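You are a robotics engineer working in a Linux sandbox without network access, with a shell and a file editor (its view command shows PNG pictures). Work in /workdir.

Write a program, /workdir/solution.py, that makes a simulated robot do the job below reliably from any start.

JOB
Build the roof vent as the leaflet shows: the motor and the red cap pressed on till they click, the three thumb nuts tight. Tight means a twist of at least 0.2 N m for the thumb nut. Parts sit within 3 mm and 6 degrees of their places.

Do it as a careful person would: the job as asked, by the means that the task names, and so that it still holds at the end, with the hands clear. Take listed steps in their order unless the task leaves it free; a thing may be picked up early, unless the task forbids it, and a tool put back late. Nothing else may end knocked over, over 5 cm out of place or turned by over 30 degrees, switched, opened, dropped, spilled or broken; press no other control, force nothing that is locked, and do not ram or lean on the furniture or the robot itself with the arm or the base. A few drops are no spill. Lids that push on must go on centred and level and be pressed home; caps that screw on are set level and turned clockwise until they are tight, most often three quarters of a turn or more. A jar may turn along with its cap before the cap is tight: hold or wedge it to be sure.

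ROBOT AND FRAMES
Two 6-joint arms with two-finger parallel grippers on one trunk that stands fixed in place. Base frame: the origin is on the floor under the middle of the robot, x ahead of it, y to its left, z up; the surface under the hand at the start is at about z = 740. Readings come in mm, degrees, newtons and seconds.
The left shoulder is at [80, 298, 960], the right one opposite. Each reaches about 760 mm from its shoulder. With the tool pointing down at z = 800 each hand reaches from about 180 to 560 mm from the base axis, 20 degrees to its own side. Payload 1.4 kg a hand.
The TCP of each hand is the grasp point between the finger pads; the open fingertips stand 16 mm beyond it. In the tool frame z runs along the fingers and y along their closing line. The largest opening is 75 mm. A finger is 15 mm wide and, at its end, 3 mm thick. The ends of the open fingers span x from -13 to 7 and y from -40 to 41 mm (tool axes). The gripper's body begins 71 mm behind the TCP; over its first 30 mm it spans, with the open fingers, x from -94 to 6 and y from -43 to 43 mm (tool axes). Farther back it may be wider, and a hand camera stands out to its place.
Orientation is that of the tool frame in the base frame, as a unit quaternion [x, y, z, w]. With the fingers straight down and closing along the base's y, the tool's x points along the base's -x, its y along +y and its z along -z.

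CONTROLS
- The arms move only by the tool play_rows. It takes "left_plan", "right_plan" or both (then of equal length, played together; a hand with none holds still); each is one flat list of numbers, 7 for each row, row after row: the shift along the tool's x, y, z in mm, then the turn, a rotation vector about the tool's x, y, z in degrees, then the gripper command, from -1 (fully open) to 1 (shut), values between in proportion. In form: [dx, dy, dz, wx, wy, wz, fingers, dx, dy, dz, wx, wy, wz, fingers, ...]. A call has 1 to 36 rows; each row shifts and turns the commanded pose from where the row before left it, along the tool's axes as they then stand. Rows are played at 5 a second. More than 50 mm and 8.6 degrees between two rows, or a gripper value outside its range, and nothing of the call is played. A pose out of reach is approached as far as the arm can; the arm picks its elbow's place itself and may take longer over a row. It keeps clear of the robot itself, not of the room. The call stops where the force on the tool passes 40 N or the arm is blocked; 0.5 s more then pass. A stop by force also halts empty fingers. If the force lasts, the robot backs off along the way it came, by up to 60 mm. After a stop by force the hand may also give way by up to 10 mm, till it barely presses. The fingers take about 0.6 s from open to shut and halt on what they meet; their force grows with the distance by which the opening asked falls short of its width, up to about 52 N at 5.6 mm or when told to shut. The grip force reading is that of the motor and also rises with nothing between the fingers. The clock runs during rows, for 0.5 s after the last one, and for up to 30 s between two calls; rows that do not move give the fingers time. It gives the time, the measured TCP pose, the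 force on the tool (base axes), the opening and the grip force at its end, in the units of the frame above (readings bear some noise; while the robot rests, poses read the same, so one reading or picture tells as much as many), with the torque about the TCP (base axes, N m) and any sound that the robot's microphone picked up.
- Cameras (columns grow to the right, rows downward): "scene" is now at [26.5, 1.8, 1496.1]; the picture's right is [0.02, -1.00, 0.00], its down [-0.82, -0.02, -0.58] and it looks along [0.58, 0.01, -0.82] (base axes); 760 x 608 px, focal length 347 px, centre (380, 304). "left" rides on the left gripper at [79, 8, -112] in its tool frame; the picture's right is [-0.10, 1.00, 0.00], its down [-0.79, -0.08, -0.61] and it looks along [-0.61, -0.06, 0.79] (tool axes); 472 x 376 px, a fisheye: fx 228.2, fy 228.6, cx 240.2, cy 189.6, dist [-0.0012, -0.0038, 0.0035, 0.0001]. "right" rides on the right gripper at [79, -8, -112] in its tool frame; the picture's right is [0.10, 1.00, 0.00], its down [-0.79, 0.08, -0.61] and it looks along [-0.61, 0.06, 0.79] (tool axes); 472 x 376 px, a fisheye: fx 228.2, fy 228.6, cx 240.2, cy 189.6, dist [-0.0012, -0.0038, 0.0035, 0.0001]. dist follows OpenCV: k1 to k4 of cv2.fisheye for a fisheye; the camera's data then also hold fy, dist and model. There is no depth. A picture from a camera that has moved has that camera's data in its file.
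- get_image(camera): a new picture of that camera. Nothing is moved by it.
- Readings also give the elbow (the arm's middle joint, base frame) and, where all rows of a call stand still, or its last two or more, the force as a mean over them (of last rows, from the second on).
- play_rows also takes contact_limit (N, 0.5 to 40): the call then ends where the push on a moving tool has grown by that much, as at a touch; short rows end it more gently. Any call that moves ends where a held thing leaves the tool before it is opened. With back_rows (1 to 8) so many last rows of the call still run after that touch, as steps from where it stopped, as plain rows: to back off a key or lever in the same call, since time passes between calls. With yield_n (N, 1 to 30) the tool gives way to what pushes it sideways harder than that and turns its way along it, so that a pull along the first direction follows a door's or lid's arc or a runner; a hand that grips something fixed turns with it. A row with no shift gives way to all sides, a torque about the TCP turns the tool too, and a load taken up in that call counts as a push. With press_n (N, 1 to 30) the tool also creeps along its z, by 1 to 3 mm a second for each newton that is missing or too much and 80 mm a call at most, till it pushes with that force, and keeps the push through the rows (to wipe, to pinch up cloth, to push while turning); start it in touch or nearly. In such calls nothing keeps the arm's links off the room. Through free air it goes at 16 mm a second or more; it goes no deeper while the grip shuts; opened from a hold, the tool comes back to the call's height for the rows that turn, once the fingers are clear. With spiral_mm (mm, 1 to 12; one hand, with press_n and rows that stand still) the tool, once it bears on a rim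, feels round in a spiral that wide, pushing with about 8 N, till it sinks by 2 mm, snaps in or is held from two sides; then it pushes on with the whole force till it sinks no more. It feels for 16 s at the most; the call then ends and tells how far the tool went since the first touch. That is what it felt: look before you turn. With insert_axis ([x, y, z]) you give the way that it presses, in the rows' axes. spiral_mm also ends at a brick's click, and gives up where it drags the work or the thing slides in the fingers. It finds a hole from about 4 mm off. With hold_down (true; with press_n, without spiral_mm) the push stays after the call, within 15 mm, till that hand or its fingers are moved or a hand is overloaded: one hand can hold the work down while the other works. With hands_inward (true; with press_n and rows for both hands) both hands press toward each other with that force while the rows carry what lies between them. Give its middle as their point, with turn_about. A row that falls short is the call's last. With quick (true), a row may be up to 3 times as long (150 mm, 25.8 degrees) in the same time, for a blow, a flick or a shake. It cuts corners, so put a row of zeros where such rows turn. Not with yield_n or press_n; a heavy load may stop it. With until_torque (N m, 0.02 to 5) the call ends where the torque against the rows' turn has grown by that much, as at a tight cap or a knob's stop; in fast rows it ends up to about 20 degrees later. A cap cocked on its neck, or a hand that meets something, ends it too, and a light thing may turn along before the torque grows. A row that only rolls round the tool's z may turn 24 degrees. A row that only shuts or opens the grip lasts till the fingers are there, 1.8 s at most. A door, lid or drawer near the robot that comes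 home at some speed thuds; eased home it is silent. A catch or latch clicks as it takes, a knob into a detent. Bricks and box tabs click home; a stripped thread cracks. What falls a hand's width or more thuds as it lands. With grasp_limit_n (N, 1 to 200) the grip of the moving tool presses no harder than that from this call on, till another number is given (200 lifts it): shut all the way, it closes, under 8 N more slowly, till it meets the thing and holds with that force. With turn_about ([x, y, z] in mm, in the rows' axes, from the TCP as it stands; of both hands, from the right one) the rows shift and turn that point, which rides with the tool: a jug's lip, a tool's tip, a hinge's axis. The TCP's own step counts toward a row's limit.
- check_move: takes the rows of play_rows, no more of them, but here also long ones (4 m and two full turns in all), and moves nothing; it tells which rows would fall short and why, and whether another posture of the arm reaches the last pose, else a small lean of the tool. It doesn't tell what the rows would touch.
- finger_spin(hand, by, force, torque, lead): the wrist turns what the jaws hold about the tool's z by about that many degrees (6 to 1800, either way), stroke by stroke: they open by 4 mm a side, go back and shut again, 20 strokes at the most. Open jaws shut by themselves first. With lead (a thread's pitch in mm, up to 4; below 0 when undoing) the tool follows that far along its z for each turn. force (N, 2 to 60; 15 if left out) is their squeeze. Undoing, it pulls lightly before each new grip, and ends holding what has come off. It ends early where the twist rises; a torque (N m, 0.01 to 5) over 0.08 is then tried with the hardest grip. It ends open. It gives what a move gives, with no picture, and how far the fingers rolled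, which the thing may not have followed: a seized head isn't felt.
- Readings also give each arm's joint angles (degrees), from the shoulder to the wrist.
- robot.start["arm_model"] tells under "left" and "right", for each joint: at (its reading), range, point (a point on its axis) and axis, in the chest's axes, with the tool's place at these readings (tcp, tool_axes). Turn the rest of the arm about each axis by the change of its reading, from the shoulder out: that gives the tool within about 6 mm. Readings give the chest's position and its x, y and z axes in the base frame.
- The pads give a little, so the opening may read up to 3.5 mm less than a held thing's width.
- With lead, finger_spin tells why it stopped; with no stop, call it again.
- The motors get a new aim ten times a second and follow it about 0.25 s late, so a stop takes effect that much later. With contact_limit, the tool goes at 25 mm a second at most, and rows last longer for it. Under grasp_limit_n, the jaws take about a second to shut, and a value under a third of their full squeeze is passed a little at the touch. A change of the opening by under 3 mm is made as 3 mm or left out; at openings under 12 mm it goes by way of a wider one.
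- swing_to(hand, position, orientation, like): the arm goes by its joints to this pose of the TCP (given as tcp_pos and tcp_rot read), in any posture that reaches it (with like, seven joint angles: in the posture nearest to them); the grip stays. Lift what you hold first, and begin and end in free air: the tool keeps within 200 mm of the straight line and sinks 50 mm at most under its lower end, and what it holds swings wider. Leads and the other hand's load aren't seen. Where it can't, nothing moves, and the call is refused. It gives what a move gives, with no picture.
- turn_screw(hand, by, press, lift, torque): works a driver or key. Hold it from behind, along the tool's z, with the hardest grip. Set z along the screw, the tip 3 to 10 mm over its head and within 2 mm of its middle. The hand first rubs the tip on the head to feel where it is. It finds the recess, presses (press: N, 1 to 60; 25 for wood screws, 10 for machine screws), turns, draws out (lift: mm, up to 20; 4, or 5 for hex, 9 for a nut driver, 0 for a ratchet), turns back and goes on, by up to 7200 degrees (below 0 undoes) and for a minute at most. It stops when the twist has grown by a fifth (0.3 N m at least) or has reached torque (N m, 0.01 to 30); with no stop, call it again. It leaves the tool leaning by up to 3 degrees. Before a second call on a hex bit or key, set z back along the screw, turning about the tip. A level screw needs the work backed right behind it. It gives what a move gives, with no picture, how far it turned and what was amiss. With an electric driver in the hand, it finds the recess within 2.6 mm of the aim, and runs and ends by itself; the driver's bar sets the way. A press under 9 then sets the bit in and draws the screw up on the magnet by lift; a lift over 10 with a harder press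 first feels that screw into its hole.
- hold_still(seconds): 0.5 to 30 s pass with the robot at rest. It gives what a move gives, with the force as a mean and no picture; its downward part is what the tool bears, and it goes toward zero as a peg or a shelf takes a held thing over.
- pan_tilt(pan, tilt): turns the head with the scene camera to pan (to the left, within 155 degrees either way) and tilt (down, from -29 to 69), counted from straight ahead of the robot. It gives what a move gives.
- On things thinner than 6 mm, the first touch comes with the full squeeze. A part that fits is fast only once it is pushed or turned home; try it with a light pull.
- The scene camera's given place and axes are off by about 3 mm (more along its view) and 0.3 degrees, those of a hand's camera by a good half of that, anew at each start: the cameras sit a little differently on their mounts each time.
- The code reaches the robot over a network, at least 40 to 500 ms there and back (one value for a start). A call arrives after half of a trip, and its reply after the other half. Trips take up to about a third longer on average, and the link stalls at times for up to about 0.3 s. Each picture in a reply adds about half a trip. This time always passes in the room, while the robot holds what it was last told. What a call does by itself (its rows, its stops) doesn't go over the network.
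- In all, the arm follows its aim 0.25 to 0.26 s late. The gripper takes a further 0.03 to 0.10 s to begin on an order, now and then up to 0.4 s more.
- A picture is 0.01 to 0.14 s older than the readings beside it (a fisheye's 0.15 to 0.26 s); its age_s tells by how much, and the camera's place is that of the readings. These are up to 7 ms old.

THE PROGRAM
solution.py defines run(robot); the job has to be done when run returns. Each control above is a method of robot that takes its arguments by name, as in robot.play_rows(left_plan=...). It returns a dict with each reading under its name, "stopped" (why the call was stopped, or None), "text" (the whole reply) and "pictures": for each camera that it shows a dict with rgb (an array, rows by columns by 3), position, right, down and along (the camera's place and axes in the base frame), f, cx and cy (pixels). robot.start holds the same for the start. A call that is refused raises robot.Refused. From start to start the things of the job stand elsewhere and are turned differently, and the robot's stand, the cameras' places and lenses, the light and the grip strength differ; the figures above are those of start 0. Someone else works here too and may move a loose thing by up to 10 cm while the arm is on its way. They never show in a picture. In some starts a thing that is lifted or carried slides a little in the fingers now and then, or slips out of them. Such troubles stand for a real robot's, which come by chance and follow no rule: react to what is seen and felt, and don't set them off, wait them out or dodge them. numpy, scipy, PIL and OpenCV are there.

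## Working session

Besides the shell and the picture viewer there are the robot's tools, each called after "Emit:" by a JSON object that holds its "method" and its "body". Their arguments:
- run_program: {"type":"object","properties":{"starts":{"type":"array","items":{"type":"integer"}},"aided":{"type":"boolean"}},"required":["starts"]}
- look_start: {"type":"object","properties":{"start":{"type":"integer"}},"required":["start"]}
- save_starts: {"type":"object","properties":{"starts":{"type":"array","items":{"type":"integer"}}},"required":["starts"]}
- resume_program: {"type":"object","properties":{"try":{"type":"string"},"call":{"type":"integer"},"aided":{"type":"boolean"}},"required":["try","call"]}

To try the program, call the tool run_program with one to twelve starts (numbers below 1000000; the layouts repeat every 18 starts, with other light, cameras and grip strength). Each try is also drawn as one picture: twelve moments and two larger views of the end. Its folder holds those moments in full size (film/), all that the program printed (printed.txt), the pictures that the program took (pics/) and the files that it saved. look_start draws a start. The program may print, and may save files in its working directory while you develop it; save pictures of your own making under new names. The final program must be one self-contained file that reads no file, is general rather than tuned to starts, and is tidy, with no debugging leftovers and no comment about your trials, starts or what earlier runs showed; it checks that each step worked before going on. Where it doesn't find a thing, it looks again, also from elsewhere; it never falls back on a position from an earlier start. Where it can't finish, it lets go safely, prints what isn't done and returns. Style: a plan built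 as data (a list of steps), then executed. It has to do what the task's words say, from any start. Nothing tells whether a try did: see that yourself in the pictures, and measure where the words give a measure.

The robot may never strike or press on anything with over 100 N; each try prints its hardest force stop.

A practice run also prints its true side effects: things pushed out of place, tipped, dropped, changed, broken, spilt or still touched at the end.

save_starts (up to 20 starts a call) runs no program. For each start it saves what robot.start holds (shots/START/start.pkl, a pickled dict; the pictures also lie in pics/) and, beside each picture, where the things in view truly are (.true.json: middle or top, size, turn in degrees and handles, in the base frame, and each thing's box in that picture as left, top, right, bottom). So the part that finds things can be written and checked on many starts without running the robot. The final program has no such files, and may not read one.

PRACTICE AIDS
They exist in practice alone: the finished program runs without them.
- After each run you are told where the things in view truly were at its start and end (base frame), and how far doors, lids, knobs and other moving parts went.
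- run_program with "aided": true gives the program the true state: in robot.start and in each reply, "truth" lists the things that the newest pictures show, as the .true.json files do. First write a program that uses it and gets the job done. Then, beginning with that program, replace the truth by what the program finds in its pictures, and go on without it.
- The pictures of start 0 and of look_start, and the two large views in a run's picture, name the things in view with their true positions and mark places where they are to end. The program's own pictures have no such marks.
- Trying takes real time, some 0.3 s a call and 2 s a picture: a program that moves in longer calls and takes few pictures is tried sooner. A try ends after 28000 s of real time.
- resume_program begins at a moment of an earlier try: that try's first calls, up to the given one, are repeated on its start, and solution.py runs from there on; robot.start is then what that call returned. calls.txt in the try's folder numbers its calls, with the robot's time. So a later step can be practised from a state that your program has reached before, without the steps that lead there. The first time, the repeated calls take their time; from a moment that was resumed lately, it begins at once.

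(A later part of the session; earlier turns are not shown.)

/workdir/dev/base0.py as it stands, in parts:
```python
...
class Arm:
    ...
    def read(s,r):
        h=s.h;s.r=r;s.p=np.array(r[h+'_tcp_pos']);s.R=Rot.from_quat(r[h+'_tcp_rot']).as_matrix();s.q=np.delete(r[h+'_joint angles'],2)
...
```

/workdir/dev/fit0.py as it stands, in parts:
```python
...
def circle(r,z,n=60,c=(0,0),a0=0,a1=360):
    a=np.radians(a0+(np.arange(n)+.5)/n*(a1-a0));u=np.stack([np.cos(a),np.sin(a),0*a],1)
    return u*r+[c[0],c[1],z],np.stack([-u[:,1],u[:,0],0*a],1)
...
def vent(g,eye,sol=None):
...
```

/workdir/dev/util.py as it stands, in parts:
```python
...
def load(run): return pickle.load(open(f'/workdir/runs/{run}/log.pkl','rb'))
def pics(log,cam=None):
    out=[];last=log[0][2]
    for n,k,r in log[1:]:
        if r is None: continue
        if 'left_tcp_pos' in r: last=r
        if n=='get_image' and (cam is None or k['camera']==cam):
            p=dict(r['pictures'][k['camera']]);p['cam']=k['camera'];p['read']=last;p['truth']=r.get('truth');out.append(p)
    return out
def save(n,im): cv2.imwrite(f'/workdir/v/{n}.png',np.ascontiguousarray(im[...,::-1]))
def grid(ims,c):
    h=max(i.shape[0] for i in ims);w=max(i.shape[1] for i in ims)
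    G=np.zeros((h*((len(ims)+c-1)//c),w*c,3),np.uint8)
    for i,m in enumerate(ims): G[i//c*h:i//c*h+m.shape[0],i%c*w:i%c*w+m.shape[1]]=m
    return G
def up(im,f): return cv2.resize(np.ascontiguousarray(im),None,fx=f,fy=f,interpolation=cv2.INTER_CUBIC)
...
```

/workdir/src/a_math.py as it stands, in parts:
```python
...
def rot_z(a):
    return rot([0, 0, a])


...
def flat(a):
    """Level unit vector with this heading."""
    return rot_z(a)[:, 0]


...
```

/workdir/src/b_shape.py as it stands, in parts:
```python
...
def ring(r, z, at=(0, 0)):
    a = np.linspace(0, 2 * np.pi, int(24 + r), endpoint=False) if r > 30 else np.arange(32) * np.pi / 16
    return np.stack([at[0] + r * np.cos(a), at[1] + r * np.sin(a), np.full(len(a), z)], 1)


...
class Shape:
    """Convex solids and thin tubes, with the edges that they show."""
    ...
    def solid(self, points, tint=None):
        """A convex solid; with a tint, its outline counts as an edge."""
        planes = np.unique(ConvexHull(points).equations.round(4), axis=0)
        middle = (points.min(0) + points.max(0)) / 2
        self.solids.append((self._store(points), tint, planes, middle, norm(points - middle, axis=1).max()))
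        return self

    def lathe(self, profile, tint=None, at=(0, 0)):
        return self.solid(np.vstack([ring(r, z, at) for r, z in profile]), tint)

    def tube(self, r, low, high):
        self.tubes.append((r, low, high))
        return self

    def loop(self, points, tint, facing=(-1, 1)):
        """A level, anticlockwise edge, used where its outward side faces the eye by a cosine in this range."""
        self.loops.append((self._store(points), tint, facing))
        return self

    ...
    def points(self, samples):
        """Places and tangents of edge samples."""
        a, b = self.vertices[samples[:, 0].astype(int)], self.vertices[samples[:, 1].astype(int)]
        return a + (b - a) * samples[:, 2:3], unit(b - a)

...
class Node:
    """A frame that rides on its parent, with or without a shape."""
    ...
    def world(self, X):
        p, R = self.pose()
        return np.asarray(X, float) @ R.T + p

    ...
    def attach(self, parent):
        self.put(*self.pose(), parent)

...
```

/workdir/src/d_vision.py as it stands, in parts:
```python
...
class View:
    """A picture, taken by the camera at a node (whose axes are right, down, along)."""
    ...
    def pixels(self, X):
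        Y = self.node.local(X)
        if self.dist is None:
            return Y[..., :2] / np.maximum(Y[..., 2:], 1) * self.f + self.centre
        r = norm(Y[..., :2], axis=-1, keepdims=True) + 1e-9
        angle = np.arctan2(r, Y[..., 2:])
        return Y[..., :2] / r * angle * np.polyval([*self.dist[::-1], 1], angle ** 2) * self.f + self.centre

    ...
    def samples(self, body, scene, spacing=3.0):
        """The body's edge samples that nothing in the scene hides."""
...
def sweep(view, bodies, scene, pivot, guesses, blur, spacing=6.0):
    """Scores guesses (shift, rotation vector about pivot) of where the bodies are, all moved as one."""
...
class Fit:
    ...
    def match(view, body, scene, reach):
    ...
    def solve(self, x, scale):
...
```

```bash
cd /workdir; cat > dev/shapes0.py <<'E'
import sys;sys.path.insert(0,'/workdir/dev')
from util import *
for f in ('a_math','b_shape','d_vision'): exec(open(f'/workdir/src/{f}.py').read())
np.set_printoptions(precision=2,suppress=True,linewidth=170)
s=1.035
G=dict(px=105*s,zp=47.,rf=97*s,zf=47+3.74*s,zg=47+2.2*s,rci=53.94*s,zc=47+13.9*s,rho=20.97*s,rhi=15.5*s,zh=47-18.9*s,rs=76.2*s,zs=47+64.2*s,r0=2.8,
 mr=16.,mh=46.,mc=1.5,br=6.,bh=49.,sr=2.8,sh=84.,lr=7.,lh=50.,li=3.6,nr=13.3,nz=5.,nh=15.,nk=8.,ni=3.,nc=.7,cr=9.3,ch=18.,cc=2.5,cz=15.,hr=13.,hh=24.,hi=3.,
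 ro=62.5,ri=59.5,rh=49.,rl=4.,dr=103.,dz0=18.,dr1=94.,dz1=31.,dr2=86.,dz=34.,kr=16.,kh=56.,kc=1.5,dh=80.,di=3.8,bx=103.,by=52.,bz=12.,
 fx0=6.,fx1=-2.,ft0=3.,fx2=-42.,ft1=13.,ft2=5.,fx3=6.,fz=16.,fy=0.)
def shapes(g):
    S={};px=g['px'];v=Shape()
    v.loop(np.array([(px,-px,g['zp']),(px,px,g['zp']),(-px,px,g['zp']),(-px,-px,g['zp'])]),BLUE)
    v.loop(ring(g['rf'],g['zf']),LIGHT,(-1,-.4)).loop(ring(g['rf'],g['zg']),LIGHT,(0,1)).loop(ring(g['rci'],g['zc']),DARK)
    v.loop(ring(g['rho'],g['zh']),LIGHT,(-1,.3)).loop(ring(g['rhi'],g['zh']),DARK)
    v.tube(g['rci']+1,0,g['zc']-.3).tube(g['rci']+3,40,g['zc']-.5).tube(g['rf']-1,40,g['zf']-.5)
    for k in range(4): v.solid(box((70,px-1),(-px+1,px-1),(0,g['zp']-.3))@rot_z(90*k))
    for k in range(3): v.lathe([(g['r0'],g['zf']),(g['r0'],g['zs']-.8),(g['r0']-.8,g['zs'])],ANY,g['rs']*flat(120*k)[:2])
    S['vent']=v
    S['fan motor']=Shape().lathe([(g['mr'],0),(g['mr'],g['mh']-g['mc']),(g['mr']-g['mc'],g['mh'])],ANY).lathe([(g['br'],g['mh']-1),(g['br'],g['bh'])],GOLD).lathe([(g['sr'],g['bh']-1),(g['sr'],g['sh']-.8),(g['sr']-.8,g['sh'])],ANY)
    S['spacer sleeve']=Shape().lathe([(g['lr'],0),(g['lr'],g['lh'])],ANY).loop(ring(g['li'],g['lh']),DARK)
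    S['thumb nut']=Shape().lathe([(g['nr'],g['nz']),(g['nr'],g['nh']-g['nc']),(g['nr']-g['nc'],g['nh'])],GOLD).lathe([(g['nk'],0),(g['nk'],g['nz']+1)],GOLD).loop(ring(g['ni'],g['nh']),DARK)
    S['shaft cap']=Shape().lathe([(g['cr'],0),(g['cr'],g['cz']),(g['cr']-g['cc'],g['ch'])],RED)
    S['fan wheel']=Shape().loop(ring(g['hr'],g['hh']),ANY).loop(ring(g['hi'],g['hh']),DARK).lathe([(g['hr'],12),(g['hr'],g['hh'])])
    S['fly screen']=Shape().loop(ring(g['ro'],g['rh']),DARK,(-1,-.2)).loop(ring(g['ro'],0),DARK,(.25,1)).loop(ring(g['ri'],0),LIGHT,(-1,-.3)).loop(ring(g['ri'],g['rh']),LIGHT,(.3,1)).tube(61,0,48)
    d=Shape().lathe([(g['dr'],0),(g['dr'],g['dz0']),(g['dr1'],g['dz1']),(g['dr2'],g['dz'])],BLUE).lathe([(g['kr'],g['dz']-1),(g['kr'],g['kh']-g['kc']),(g['kr']-g['kc'],g['kh'])],ANY)
    for k in range(3): d.loop(ring(g['di'],g['dz'],g['dh']*flat(90+120*k)[:2]),DARK)
    S['vent dome']=d
    S['parts board']=Shape().solid(box((-g['bx'],g['bx']),(-g['by'],g['by']),(2,g['bz'])),ANY)
    for sg in (1,-1):
        m=[1,sg,1];y=g['fy']
        S['finger%d'%sg]=Shape().solid(np.array([(g['fx0'],y,g['fz']),(g['fx1'],y,g['fz']),(g['fx0'],g['ft0'],g['fz']),(g['fx1'],g['ft0'],g['fz']),(g['fx3'],y,-30),(g['fx2'],y,-30),(g['fx3'],g['ft1'],-30),(g['fx2'],g['ft2'],-30)])*m,DARK).solid(np.array([(7.5,-1,-25),(-40,-1,-25),(7.5,16,-25),(-40,8,-25),(7.5,-1,-70),(-94,-1,-70),(7.5,28,-70),(-94,28,-70)])*m)
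    S['palm']=Shape().solid(box((-94,6),(-43,43),(-101,-68))).solid(box((-74,-14),(-30,30),(-220,-100)))
    return S
def mount(h):
    s=1 if h=='left' else -1
    return np.array([79,8*s,-112.])
def overlay(view,bodies,scene,k=2,crop=None):
    im=up(np.clip(view.image,0,255).astype(np.uint8),k)
    for b in bodies:
        sm=view.samples(b,scene,4)
        for u in view.pixels(b.world(b.shape.points(sm)[0])): cv2.circle(im,tuple(np.round(((u+.5)*k-.5)*16).astype(int)),12,(0,255,0),-1,cv2.LINE_AA,4)
    return im[::-1,::-1] if view.dist is not None else im
FOOT={'fan motor':744,'spacer sleeve':752,'thumb nut':752,'shaft cap':752}
def camR(d):
    u,_,v=np.linalg.svd(np.array([d['right'],d['down'],d['along']],float).T);return u@v
E
cat > dev/ba2.py <<'E'
exec(open('/workdir/dev/shapes0.py').read())
import json,os
g=dict(G)
if os.path.exists('g2.pkl'): g.update(pickle.load(open('g2.pkl','rb')))
S=shapes(g);views=[];vent=Node(S['vent'],(g.get('vx',575),g.get('vy',0),740),name='vent');g.setdefault('vx',575.);g.setdefault('vy',0.)
for run in ['005_start0']+[f'004_start{s}' for s in range(9)]:
    P=pics(load(run));T={}
    for d in P:
        for t in (d['truth']['things'] if isinstance(d['truth'],dict) else d['truth']): T[(t['name'],tuple(t['centre']))]=t
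    B=[vent]+[Node(S[t['name']],(*t['centre'][:2],t['foot_top_z'][0]),rot_z(t['yaw']),name=t['name']) for t in T.values() if t['name'] in S]
    for i,d in enumerate(P):
        if d['cam']=='scene' or (run[2]=='5' and i in(1,2,3,12,14,16)): continue
        h=d['cam'];cam=Node(None,d['position'],camR(d));rd=d['read'];hand=Node(S['palm'],rd[h+'_tcp_pos'],Rotation.from_quat(rd[h+'_tcp_rot']).as_matrix(),name='hand');hand.attach(cam)
        F=[Node(S['finger%d'%s],(0,s*rd[h+'_finger_gap']/2,0),parent=hand,name='hand') for s in(1,-1)]
        for f,s in zip(F,(1,-1)): f.key='finger%d'%s
        v=View(d,cam);sc=B+[hand]+F;v.B=B;v.sc=sc;v.tag=(run,i);v.read=(cam.p,cam.R);v.rd=rd;v.h=h
        for blur,rg,st in ((3.5,8,1),(2,1.5,.5)):
            gs=grid(0,0,0,(rg,st),(rg,st),(min(rg,4),st*2));gs[:,3:]=gs[:,3:]@cam.R.T
            r=sweep(v,B,sc,cam.p,gs,blur,9);cam.R=rot(gs[r.argmax(),3:]).T@cam.R
        f=Fit([v],B,sc,{cam:(12,12,12,3,3,3)},(7,5,4,3,2));v.f0=f
        views.append(v)
pickle.dump([(v.node.p,v.node.R) for v in views],open('views.pkl','wb'))
keys=[k for k in g if k[0]!='f' and k not in('sh','lh','nh','ch','hh','rh','kh','bz','nc','mc','kc','rl')]+['bz','hh','rh','kh','lh','nh','ch','sh']
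def setg(gg):
    S=shapes(gg);vent.p=np.array([gg['vx'],gg['vy'],740]);return S
for reach in (4,3,3,2,2,1.5,1.5):
    S=setg(g);SS=[shapes({**g,k:g[k]+1e-2}) for k in keys]
    for v in views:
        for b in v.B: b.shape=S[b.name]
    H=np.eye(len(keys))*.3;bb=np.zeros(len(keys));loc=[];res={}
    for v in views:
        c=v.node;M=[m for b in v.B if (m:=Fit.match(v,b,v.sc,reach))]
        X=np.vstack([m[1].world(m[2]) for m in M]);U=np.vstack([m[3] for m in M]);N=np.vstack([m[4] for m in M]);tr=np.concatenate([m[5] for m in M])
        p0,R0=c.p,c.R
        def rs(X,x):
            c.p,c.R=p0+x[:3],rot(x[3:])@R0;return ((v.pixels(X)-U)*N).sum(1)
        z=np.zeros(6);Jc=np.stack([rs(X,1e-3*e) for e in np.eye(6)],1);r=rs(X,z);Jc=(Jc-r[:,None])/1e-3
        JX=np.stack([(rs(X+1e-3*e,z)-r)/1e-3 for e in np.eye(3)],1);Jg=[]
        for k,Sk in zip(keys,SS):
            dX=[]
            for m in M:
                b=m[1]
                if k in('vx','vy'): dX.append(0*m[2]+(b is vent)*np.array([k=='vx',k=='vy',0])*1e-2)
                elif len(Sk[b.name].vertices)==len(b.shape.vertices): dX.append((Sk[b.name].points(m[6])[0]-m[2])@b.R.T)
                else: dX.append(0*m[2])
            Jg.append((np.vstack(dX)*JX).sum(1)/1e-2)
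        Jg=np.array(Jg).T;sc=max(reach/4,.35);w=tr/(sc**2+r**2)
        A=np.linalg.inv(Jc.T@(Jc*w[:,None])+np.eye(6)*.02);Bm=Jc.T@(Jg*w[:,None]);bc=Jc.T@(w*r)
        H+=Jg.T@(Jg*w[:,None])-Bm.T@A@Bm;bb+=Jg.T@(w*r)-Bm.T@A@bc;loc.append((A,Bm,bc));o=0
        for m in M: res.setdefault(m[1].name,[]).extend(r[o:o+len(m[2])]);o+=len(m[2])
    d=-np.linalg.solve(H,bb)*1.3
    for k,x in zip(keys,d): g[k]+=x
    for v,(A,Bm,bc) in zip(views,loc):
        x=-A@(bc+Bm@d);v.node.p=v.node.p+x[:3];v.node.R=rot(x[3:])@v.node.R
print({k:round(float(x),1) for k,x in g.items()});print({k:np.median(np.abs(x)).round(2).item() for k,x in res.items()})
pickle.dump(g,open('g2.pkl','wb'));S=setg(g);out=[]
for v in views:
    for b in v.B: b.shape=S[b.name]
    f=Fit([v],v.B,v.sc,{v.node:(5,5,5,2,2,2)},(2,1.5));v.q=sum(f.count.values())/max(1,sum(len(m[2]) for m in f.matches))
    out.append((v.tag,v.h,v.rd,v.read,(v.node.p,v.node.R),f.spread[v.node],v.q))
pickle.dump(out,open('fixes.pkl','wb'));print('quality',np.sort([v.q for v in views])[::6])
W={v.tag:v for v in views}
save('a',grid([overlay(W['005_start0',i],W['005_start0',i].B+W['005_start0',i].sc[-2:],W['005_start0',i].sc,2.5)[380:940,230:860] for i in (10,23,25,27,28,29)],3))
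E
time python3 dev/ba2.py
```

```text
{'px': 106.5, 'zp': 51.2, 'rf': 99.0, 'zf': 54.6, 'zg': 54.4, 'rci': 54.7, 'zc': 65.2, 'rho': 21.5, 'rhi': 15.8, 'zh': 31.9, 'rs': 77.2, 'zs': 116.7, 'r0': 2.7, 'mr': 15.2, 'mh': 45.3, 'mc': 1.5, 'br': 6.1, 'bh': 46.5, 'sr': 2.5, 'sh': 82.2, 'lr': 6.7, 'lh': 48.7, 'li': 3.1, 'nr': 13.0, 'nz': 4.3, 'nh': 13.8, 'nk': 7.7, 'ni': 2.9, 'nc': 0.7, 'cr': 8.6, 'ch': 15.6, 'cc': 1.8, 'cz': 13.6, 'hr': 15.1, 'hh': 23.0, 'hi': 2.9, 'ro': 61.9, 'ri': 59.0, 'rh': 47.5, 'rl': 4.0, 'dr': 104.8, 'dz0': 6.0, 'dr1': 95.9, 'dz1': 22.4, 'dr2': 74.8, 'dz': 32.2, 'kr': 15.8, 'kh': 55.8, 'kc': 1.5, 'dh': 82.4, 'di': 3.2, 'bx': 102.7, 'by': 51.5, 'bz': 12.1, 'fx0': 6.0, 'fx1': -2.0, 'ft0': 3.0, 'fx2': -42.0, 'ft1': 13.0, 'ft2': 5.0, 'fx3': 6.0, 'fz': 16.0, 'fy': 0.0, 'vx': 579.6, 'vy': -0.4}
{'vent': 0.18, 'fan wheel': 0.31, 'fly screen': 0.14, 'vent dome': 0.36, 'spacer sleeve': 0.24, 'fan motor': 0.4, 'thumb nut': 0.28, 'parts board': 0.29, 'shaft cap': 0.38}
quality [0.27 0.81 0.83 0.85 0.85 0.88 0.89 0.9  0.9  0.91 0.92 0.93 0.93 0.94 0.96]<string>:107: RuntimeWarning: divide by zero encountered in floor_divide
Traceback (most recent call last):
  File "/workdir/dev/ba2.py", line 63, in <module>
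    save('a',grid([overlay(W['005_start0',i],W['005_start0',i].B+W['005_start0',i].sc[-2:],W['005_start0',i].sc,2.5)[380:940,230:860] for i in (10,23,25,27,28,29)],3))
             ~~~~^^^^^^^^^^^^^^^^^^^^^^^^^^^^^^^^^^^^^^^^^^^^^^^^^^^^^^^^^^^^^^^^^^^^^^^^^^^^^^^^^^^^^^^^^^^^^^^^^^^^^^^^^^^^^^^^^^^^^^^^^^^^^^^^^^^^^^^^^^^^^^^^^^^^^
  File "<string>", line 107, in grid
ValueError: The truth value of an array with more than one element is ambiguous. Use a.any() or a.all()

real	1m40.502s
user	2m14.510s
sys	0m2.797s
```

```bash
cd /workdir && ls -la . src dev runs && cat src/a_math.py src/b_shape.py
```

```text
.:
total 452
drwxr-xr-x  9 agent agent   4096 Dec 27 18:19 .
drwxr-xr-x 22 root  root    4096 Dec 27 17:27 ..
drwxr-xr-x  2 agent agent   4096 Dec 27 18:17 dev
-rw-r--r--  1 agent agent 391057 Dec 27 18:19 fixes.pkl
-rw-r--r--  1 agent agent    531 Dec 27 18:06 g.pkl
-rw-r--r--  1 agent agent   1546 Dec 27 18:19 g2.pkl
drwxr-xr-x  2 agent agent   4096 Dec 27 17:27 pics
drwxr-xr-x 16 agent agent   4096 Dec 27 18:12 runs
drwxr-xr-x 20 agent agent   4096 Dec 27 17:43 shots
-rw-r--r--  1 agent agent   5040 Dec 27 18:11 solution.py
drwxr-xr-x  2 agent agent   4096 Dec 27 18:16 src
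drwxr-xr-x  3 agent agent   4096 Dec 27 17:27 start0
drwxr-xr-x  2 agent agent   4096 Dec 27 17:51 v
-rw-r--r--  1 agent agent  14384 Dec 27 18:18 views.pkl

dev:
total 96
drwxr-xr-x 2 agent agent 4096 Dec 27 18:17 .
drwxr-xr-x 9 agent agent 4096 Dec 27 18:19 ..
-rw-r--r-- 1 agent agent  130 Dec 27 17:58 all.py
-rw-r--r-- 1 agent agent 2227 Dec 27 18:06 ba.py
-rw-r--r-- 1 agent agent 4213 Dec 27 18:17 ba2.py
-rw-r--r-- 1 agent agent 1784 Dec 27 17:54 base0.py
-rw-r--r-- 1 agent agent 1286 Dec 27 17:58 cam.py
-rw-r--r-- 1 agent agent  572 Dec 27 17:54 e1.py
-rw-r--r-- 1 agent agent 1457 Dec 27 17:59 e2.py
-rw-r--r-- 1 agent agent 1035 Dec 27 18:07 e3.py
-rw-r--r-- 1 agent agent  970 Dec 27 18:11 e4.py
-rw-r--r-- 1 agent agent 6933 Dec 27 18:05 fit0.py
-rw-r--r-- 1 agent agent  870 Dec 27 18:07 fr.py
-rw-r--r-- 1 agent agent 1107 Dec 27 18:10 fr2.py
-rw-r--r-- 1 agent agent  631 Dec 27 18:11 fr3.py
-rw-r--r-- 1 agent agent 2286 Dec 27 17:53 kin.py
-rw-r--r-- 1 agent agent 1584 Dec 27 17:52 kin0.py
-rw-r--r-- 1 agent agent  696 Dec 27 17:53 reach.py
-rw-r--r-- 1 agent agent 3888 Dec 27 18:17 shapes0.py
-rw-r--r-- 1 agent agent  394 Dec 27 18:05 t1.py
-rw-r--r-- 1 agent agent 1069 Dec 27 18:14 t2.py
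-rw-r--r-- 1 agent agent 1802 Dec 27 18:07 util.py

runs:
total 64
drwxr-xr-x 16 agent agent 4096 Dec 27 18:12 .
drwxr-xr-x  9 agent agent 4096 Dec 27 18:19 ..
drwxr-xr-x  4 agent agent 4096 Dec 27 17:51 002_start0
drwxr-xr-x  3 agent agent 4096 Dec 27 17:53 003_start13
drwxr-xr-x  4 agent agent 4096 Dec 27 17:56 004_start0
drwxr-xr-x  4 agent agent 4096 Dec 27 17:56 004_start1
drwxr-xr-x  4 agent agent 4096 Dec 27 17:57 004_start2
drwxr-xr-x  4 agent agent 4096 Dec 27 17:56 004_start3
drwxr-xr-x  4 agent agent 4096 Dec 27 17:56 004_start4
drwxr-xr-x  4 agent agent 4096 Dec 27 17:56 004_start5
drwxr-xr-x  4 agent agent 4096 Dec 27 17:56 004_start6
drwxr-xr-x  4 agent agent 4096 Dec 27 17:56 004_start7
drwxr-xr-x  4 agent agent 4096 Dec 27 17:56 004_start8
drwxr-xr-x  4 agent agent 4096 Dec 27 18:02 005_start0
drwxr-xr-x  4 agent agent 4096 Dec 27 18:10 006_start3
drwxr-xr-x  4 agent agent 4096 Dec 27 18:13 007_start3

src:
total 36
drwxr-xr-x 2 agent agent 4096 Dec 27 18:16 .
drwxr-xr-x 9 agent agent 4096 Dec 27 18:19 ..
-rw-r--r-- 1 agent agent 4252 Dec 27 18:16 a_math.py
-rw-r--r-- 1 agent agent 6529 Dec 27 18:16 b_shape.py
-rw-r--r-- 1 agent agent 9020 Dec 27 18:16 d_vision.py
"""Builds the roof vent: motor, fan wheel, cap, fly screen, sleeves, dome and thumb nuts.

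The cameras find the parts and the hands by fitting outlines of known shapes to the edges in
their pictures. The arms lean their tools to reach the vent, and are set to a fraction of a
millimetre with short pulses against their joints' friction. Units: mm and degrees.
"""
import itertools

import cv2
import numpy as np
from scipy.spatial import ConvexHull
from scipy.spatial.transform import Rotation

TABLE = 740.0
UP = np.array([0.0, 0.0, 1.0])
EYE3 = np.eye(3)
norm = np.linalg.norm


class Trouble(Exception):
    """A step did not work out."""


# ---------------------------------------------------------------- geometry

def rot(w):
    """Rotation matrix of a rotation vector."""
    return cv2.Rodrigues(np.radians(np.asarray(w, float)))[0]


def rotvec(R):
    return Rotation.from_matrix(R).as_rotvec(degrees=True)


def rot_z(a):
    return rot([0, 0, a])


def unit(v):
    return v / (norm(v, axis=-1, keepdims=True) + 1e-12)


def heading(v):
    return np.degrees(np.arctan2(v[1], v[0]))


def flat(a):
    """Level unit vector with this heading."""
    return rot_z(a)[:, 0]


def wrap(a, period=360):
    return (a + period / 2) % period - period / 2


def leaning(az, lean):
    """Tool axes with level jaws, the fingers leaning from straight down toward heading az."""
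    return rot_z(az) @ rot([0, -lean, 0]) @ np.diag([-1.0, 1.0, -1.0])


class Chain:
    """Kinematics of one arm (six joints, from the shoulder out)."""
    LOW = np.array([-148.0, -88, 2, -88, 2, -118])
    HIGH = np.array([173.0, 118, 175, 88, 178, 118])
    ZERO = np.array([0.0, 0, 90, 0, 90, 0])
    TOOL = np.array([[0.0, 0, 1], [0, 1, 0], [-1, 0, 0]])

    def __init__(self, side):
        self.side, y = side, 300.0 * side
        self.points = np.array([[60, y, 919], [80, y, 960], [80, y, 1224], [325, y, 1284],
                                [399, y, 1324], [434.3, y, 1284]])
        self.axes = np.array([[0.0, 0, -side], [0, 1, 0], [0, 1, 0], [0, 1, 0], [0, 0, side], [-side, 0, 0]])
        self.tcp = np.array([565.3, y, 1240])

    def links(self, q):
        """TCP, tool axes, and each joint's place and axis."""
        R, t, points, axes = EYE3, np.zeros(3), [], []
        for axis, point, angle in zip(self.axes, self.points, q - self.ZERO):
            points.append(R @ point + t)
            axes.append(R @ axis)
            turn = rot(axis * angle)
            R, t = R @ turn, t + R @ (point - turn @ point)
        return R @ self.tcp + t, R @ self.TOOL, np.array(points), np.array(axes)

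    def fk(self, q):
        return self.links(q)[:2]

    def jacobian(self, q, at=None):
        """Shift of a point (the TCP by default) and turn of the tool for a degree of each joint."""
        p, _, points, axes = self.links(q)
        return np.vstack([np.radians(np.cross(axes, (p if at is None else at) - points)).T, axes.T])

    def ik(self, p, R):
        """Joint angles with the elbow up, or None where the pose is too far away."""
        wrist = p - 44 * R[:, 0] - 166.3 * R[:, 2] - [*self.points[0, :2], 960]
        az = heading(wrist)
        M = rot_z(-az) @ R
        yaw = np.degrees(np.arcsin(np.clip(M[1, 2], -1, 1)))
        pitch = np.arctan2(-M[2, 2], M[0, 2])
        rest = (rot([0, np.degrees(pitch), 0]) @ rot_z(yaw)).T @ M @ self.TOOL.T
        r = norm(wrist[:2]) - 20 - 74 * np.cos(pitch)
        h = wrist[2] + 74 * np.sin(pitch)
        upper, fore = 264, np.hypot(245, 60)
        c = (r * r + h * h - upper ** 2 - fore ** 2) / (2 * upper * fore)
        if abs(c) > 1:
            return None
        bend = np.arccos(c)
        shoulder = np.degrees(np.arctan2(r, h) - np.arctan2(fore * np.sin(bend), upper + fore * c))
        elbow = np.degrees(bend + np.arctan2(60, 245))
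        return np.array([-self.side * az, shoulder, elbow, np.degrees(pitch) - shoulder - elbow + 90,
                         90 + self.side * yaw, -self.side * heading(rest[1:, 1])])

    def room(self, q):
        """Degrees to the nearest joint limit; a nearly straight elbow counts as a limit."""
        if q is None:
            return -99.0
        return min((q - self.LOW).min(), (self.HIGH - q).min(), (q[2] - 22) / 2)


# ---------------------------------------------------------------- shapes and the things that have them

# How the inside of an edge differs from its outside, as weights of red, green and blue.
ANY, BLUE, RED, GOLD, LIGHT, DARK = range(6)
TINTS = np.array([[0, 0, 0], [-1.2, 0, 1.2], [1, -1, 0], [.3, .4, -.9], [.33, .33, .33], [-.33, -.33, -.33]], np.float32)


def ring(r, z, at=(0, 0)):
    a = np.linspace(0, 2 * np.pi, int(24 + r), endpoint=False) if r > 30 else np.arange(32) * np.pi / 16
    return np.stack([at[0] + r * np.cos(a), at[1] + r * np.sin(a), np.full(len(a), z)], 1)


def box(xs, ys, zs):
    return np.array(list(itertools.product(xs, ys, zs)), float)


class Shape:
    """Convex solids and thin tubes, with the edges that they show."""

    def __init__(self):
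        self.vertices, self.solids, self.tubes, self.loops = np.zeros((0, 3)), [], [], []

    def _store(self, points):
        self.vertices = np.vstack([self.vertices, points])
        return np.arange(len(self.vertices) - len(points), len(self.vertices))

    def solid(self, points, tint=None):
        """A convex solid; with a tint, its outline counts as an edge."""
        planes = np.unique(ConvexHull(points).equations.round(4), axis=0)
        middle = (points.min(0) + points.max(0)) / 2
        self.solids.append((self._store(points), tint, planes, middle, norm(points - middle, axis=1).max()))
        return self

    def lathe(self, profile, tint=None, at=(0, 0)):
        return self.solid(np.vstack([ring(r, z, at) for r, z in profile]), tint)

    def tube(self, r, low, high):
        self.tubes.append((r, low, high))
        return self

    def loop(self, points, tint, facing=(-1, 1)):
        """A level, anticlockwise edge, used where its outward side faces the eye by a cosine in this range."""
        self.loops.append((self._store(points), tint, facing))
        return self

    def edges(self, eye, step):
        """Samples on the edges seen from eye, a step apart in angle: vertex, next vertex, share of the way, tint, solid."""
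        v, runs = self.vertices, []
        for k, (index, tint, _, middle, _) in enumerate(self.solids):
            if tint is not None:
                view = unit(middle - eye)
                across = unit(np.cross(view, [.1, .2, 1]))
                d = (v[index] - eye) @ np.array([across, np.cross(view, across), view]).T
                hull = index[cv2.convexHull((1e3 * d[:, :2] / np.maximum(d[:, 2:], 1)).astype(np.float32),
                                            clockwise=True, returnPoints=False)[:, 0]]
                runs.append((hull, np.roll(hull, -1), tint, k))
        for index, tint, (low, high) in self.loops:
            a, b = index, np.roll(index, -1)
            facing = (unit(np.cross(v[b] - v[a], UP)) * unit((eye - (v[a] + v[b]) / 2) * [1, 1, 0])).sum(1)
            keep = (facing >= low - 1e-6) & (facing <= high + 1e-6)
            if keep.any():
                runs.append((a[keep], b[keep], tint, -1) if eye[2] > v[a[0], 2] else (b[keep], a[keep], tint, -1))
        out = [np.zeros((0, 5))]
        for a, b, tint, k in runs:
            ends = np.r_[0, np.cumsum(norm(unit(v[a] - eye) - unit(v[b] - eye), axis=1))]
            count = int(np.clip(ends[-1] / step, 8, 160))
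            at = np.interp((np.arange(count) + .5) / count * ends[-1], ends, np.arange(len(ends)))
            i = np.minimum(at.astype(int), len(a) - 1)
            out.append(np.c_[a[i], b[i], at - i, np.full(count, tint), np.full(count, k)])
        return np.vstack(out)

    def points(self, samples):
        """Places and tangents of edge samples."""
        a, b = self.vertices[samples[:, 0].astype(int)], self.vertices[samples[:, 1].astype(int)]
        return a + (b - a) * samples[:, 2:3], unit(b - a)

    def hides(self, X, eye, own, grow):
        """Which points X it hides from eye; own names the solid that each point is the outline of."""
        d = eye - X
        hidden = np.zeros(len(X), bool)
        for k, (_, _, planes, middle, radius) in enumerate(self.solids):
            near = np.flatnonzero((norm(np.cross(middle - X, unit(d)), axis=1) < radius + 2) & (own != k) & ~hidden)
            if len(near):
                gap = X[near] @ planes[:, :3].T + planes[:, 3] - grow
                rate = d[near] @ planes[:, :3].T + 1e-9
                enter = np.where(rate < 0, -gap / rate, 0).max(1).clip(0)
                hidden[near] = enter < np.where(rate > 0, -gap / rate, 1).min(1).clip(None, 1)
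        for r, low, high in self.tubes:
            a, b = (d[:, :2] ** 2).sum(1), (X[:, :2] * d[:, :2]).sum(1)
            disc = b * b - a * ((X[:, :2] ** 2).sum(1) - r * r)
            for sign in (-1, 1):
                t = (-b + sign * np.sqrt(disc.clip(0))) / a
                z = X[:, 2] + t * d[:, 2]
                hidden |= (disc > 0) & (t * norm(d, axis=1) > 6) & (t < 1) & (z > low) & (z < high)
        return hidden

    def distance(self, X):
        """Least distance of the points X from it, or a little less; negative inside."""
        best = 99.0
        for _, _, planes, middle, radius in self.solids:
            near = X[norm(X - middle, axis=1) < radius + 25]
            if len(near):
                best = min(best, (near @ planes[:, :3].T + planes[:, 3]).max(1).min())
        for r, low, high in self.tubes:
            best = min(best, np.max([abs(norm(X[:, :2], axis=1) - r) - 1.5, X[:, 2] - high, low - X[:, 2]], 0).min())
        return best


class Node:
    """A frame that rides on its parent, with or without a shape."""

    def __init__(self, shape=None, p=(0, 0, 0), R=EYE3, parent=None, name=''):
        self.shape, self.p, self.R, self.parent, self.name = shape, np.array(p, float), R, parent, name

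    def pose(self):
        if self.parent is None:
            return self.p, self.R
        p, R = self.parent.pose()
        return p + R @ self.p, R @ self.R

    def world(self, X):
        p, R = self.pose()
        return np.asarray(X, float) @ R.T + p

    def local(self, X):
        p, R = self.pose()
        return (X - p) @ R

    def put(self, p, R, parent=None):
        """Sets its pose, given in the base frame, and its parent."""
        self.parent = parent
        self.p, self.R = (np.array(p, float), R) if parent is None else (parent.local(p), parent.pose()[1].T @ R)

    def attach(self, parent):
        self.put(*self.pose(), parent)

    def rides_on(self, other):
        return self is other or (self.parent is not None and self.parent.rides_on(other))
```

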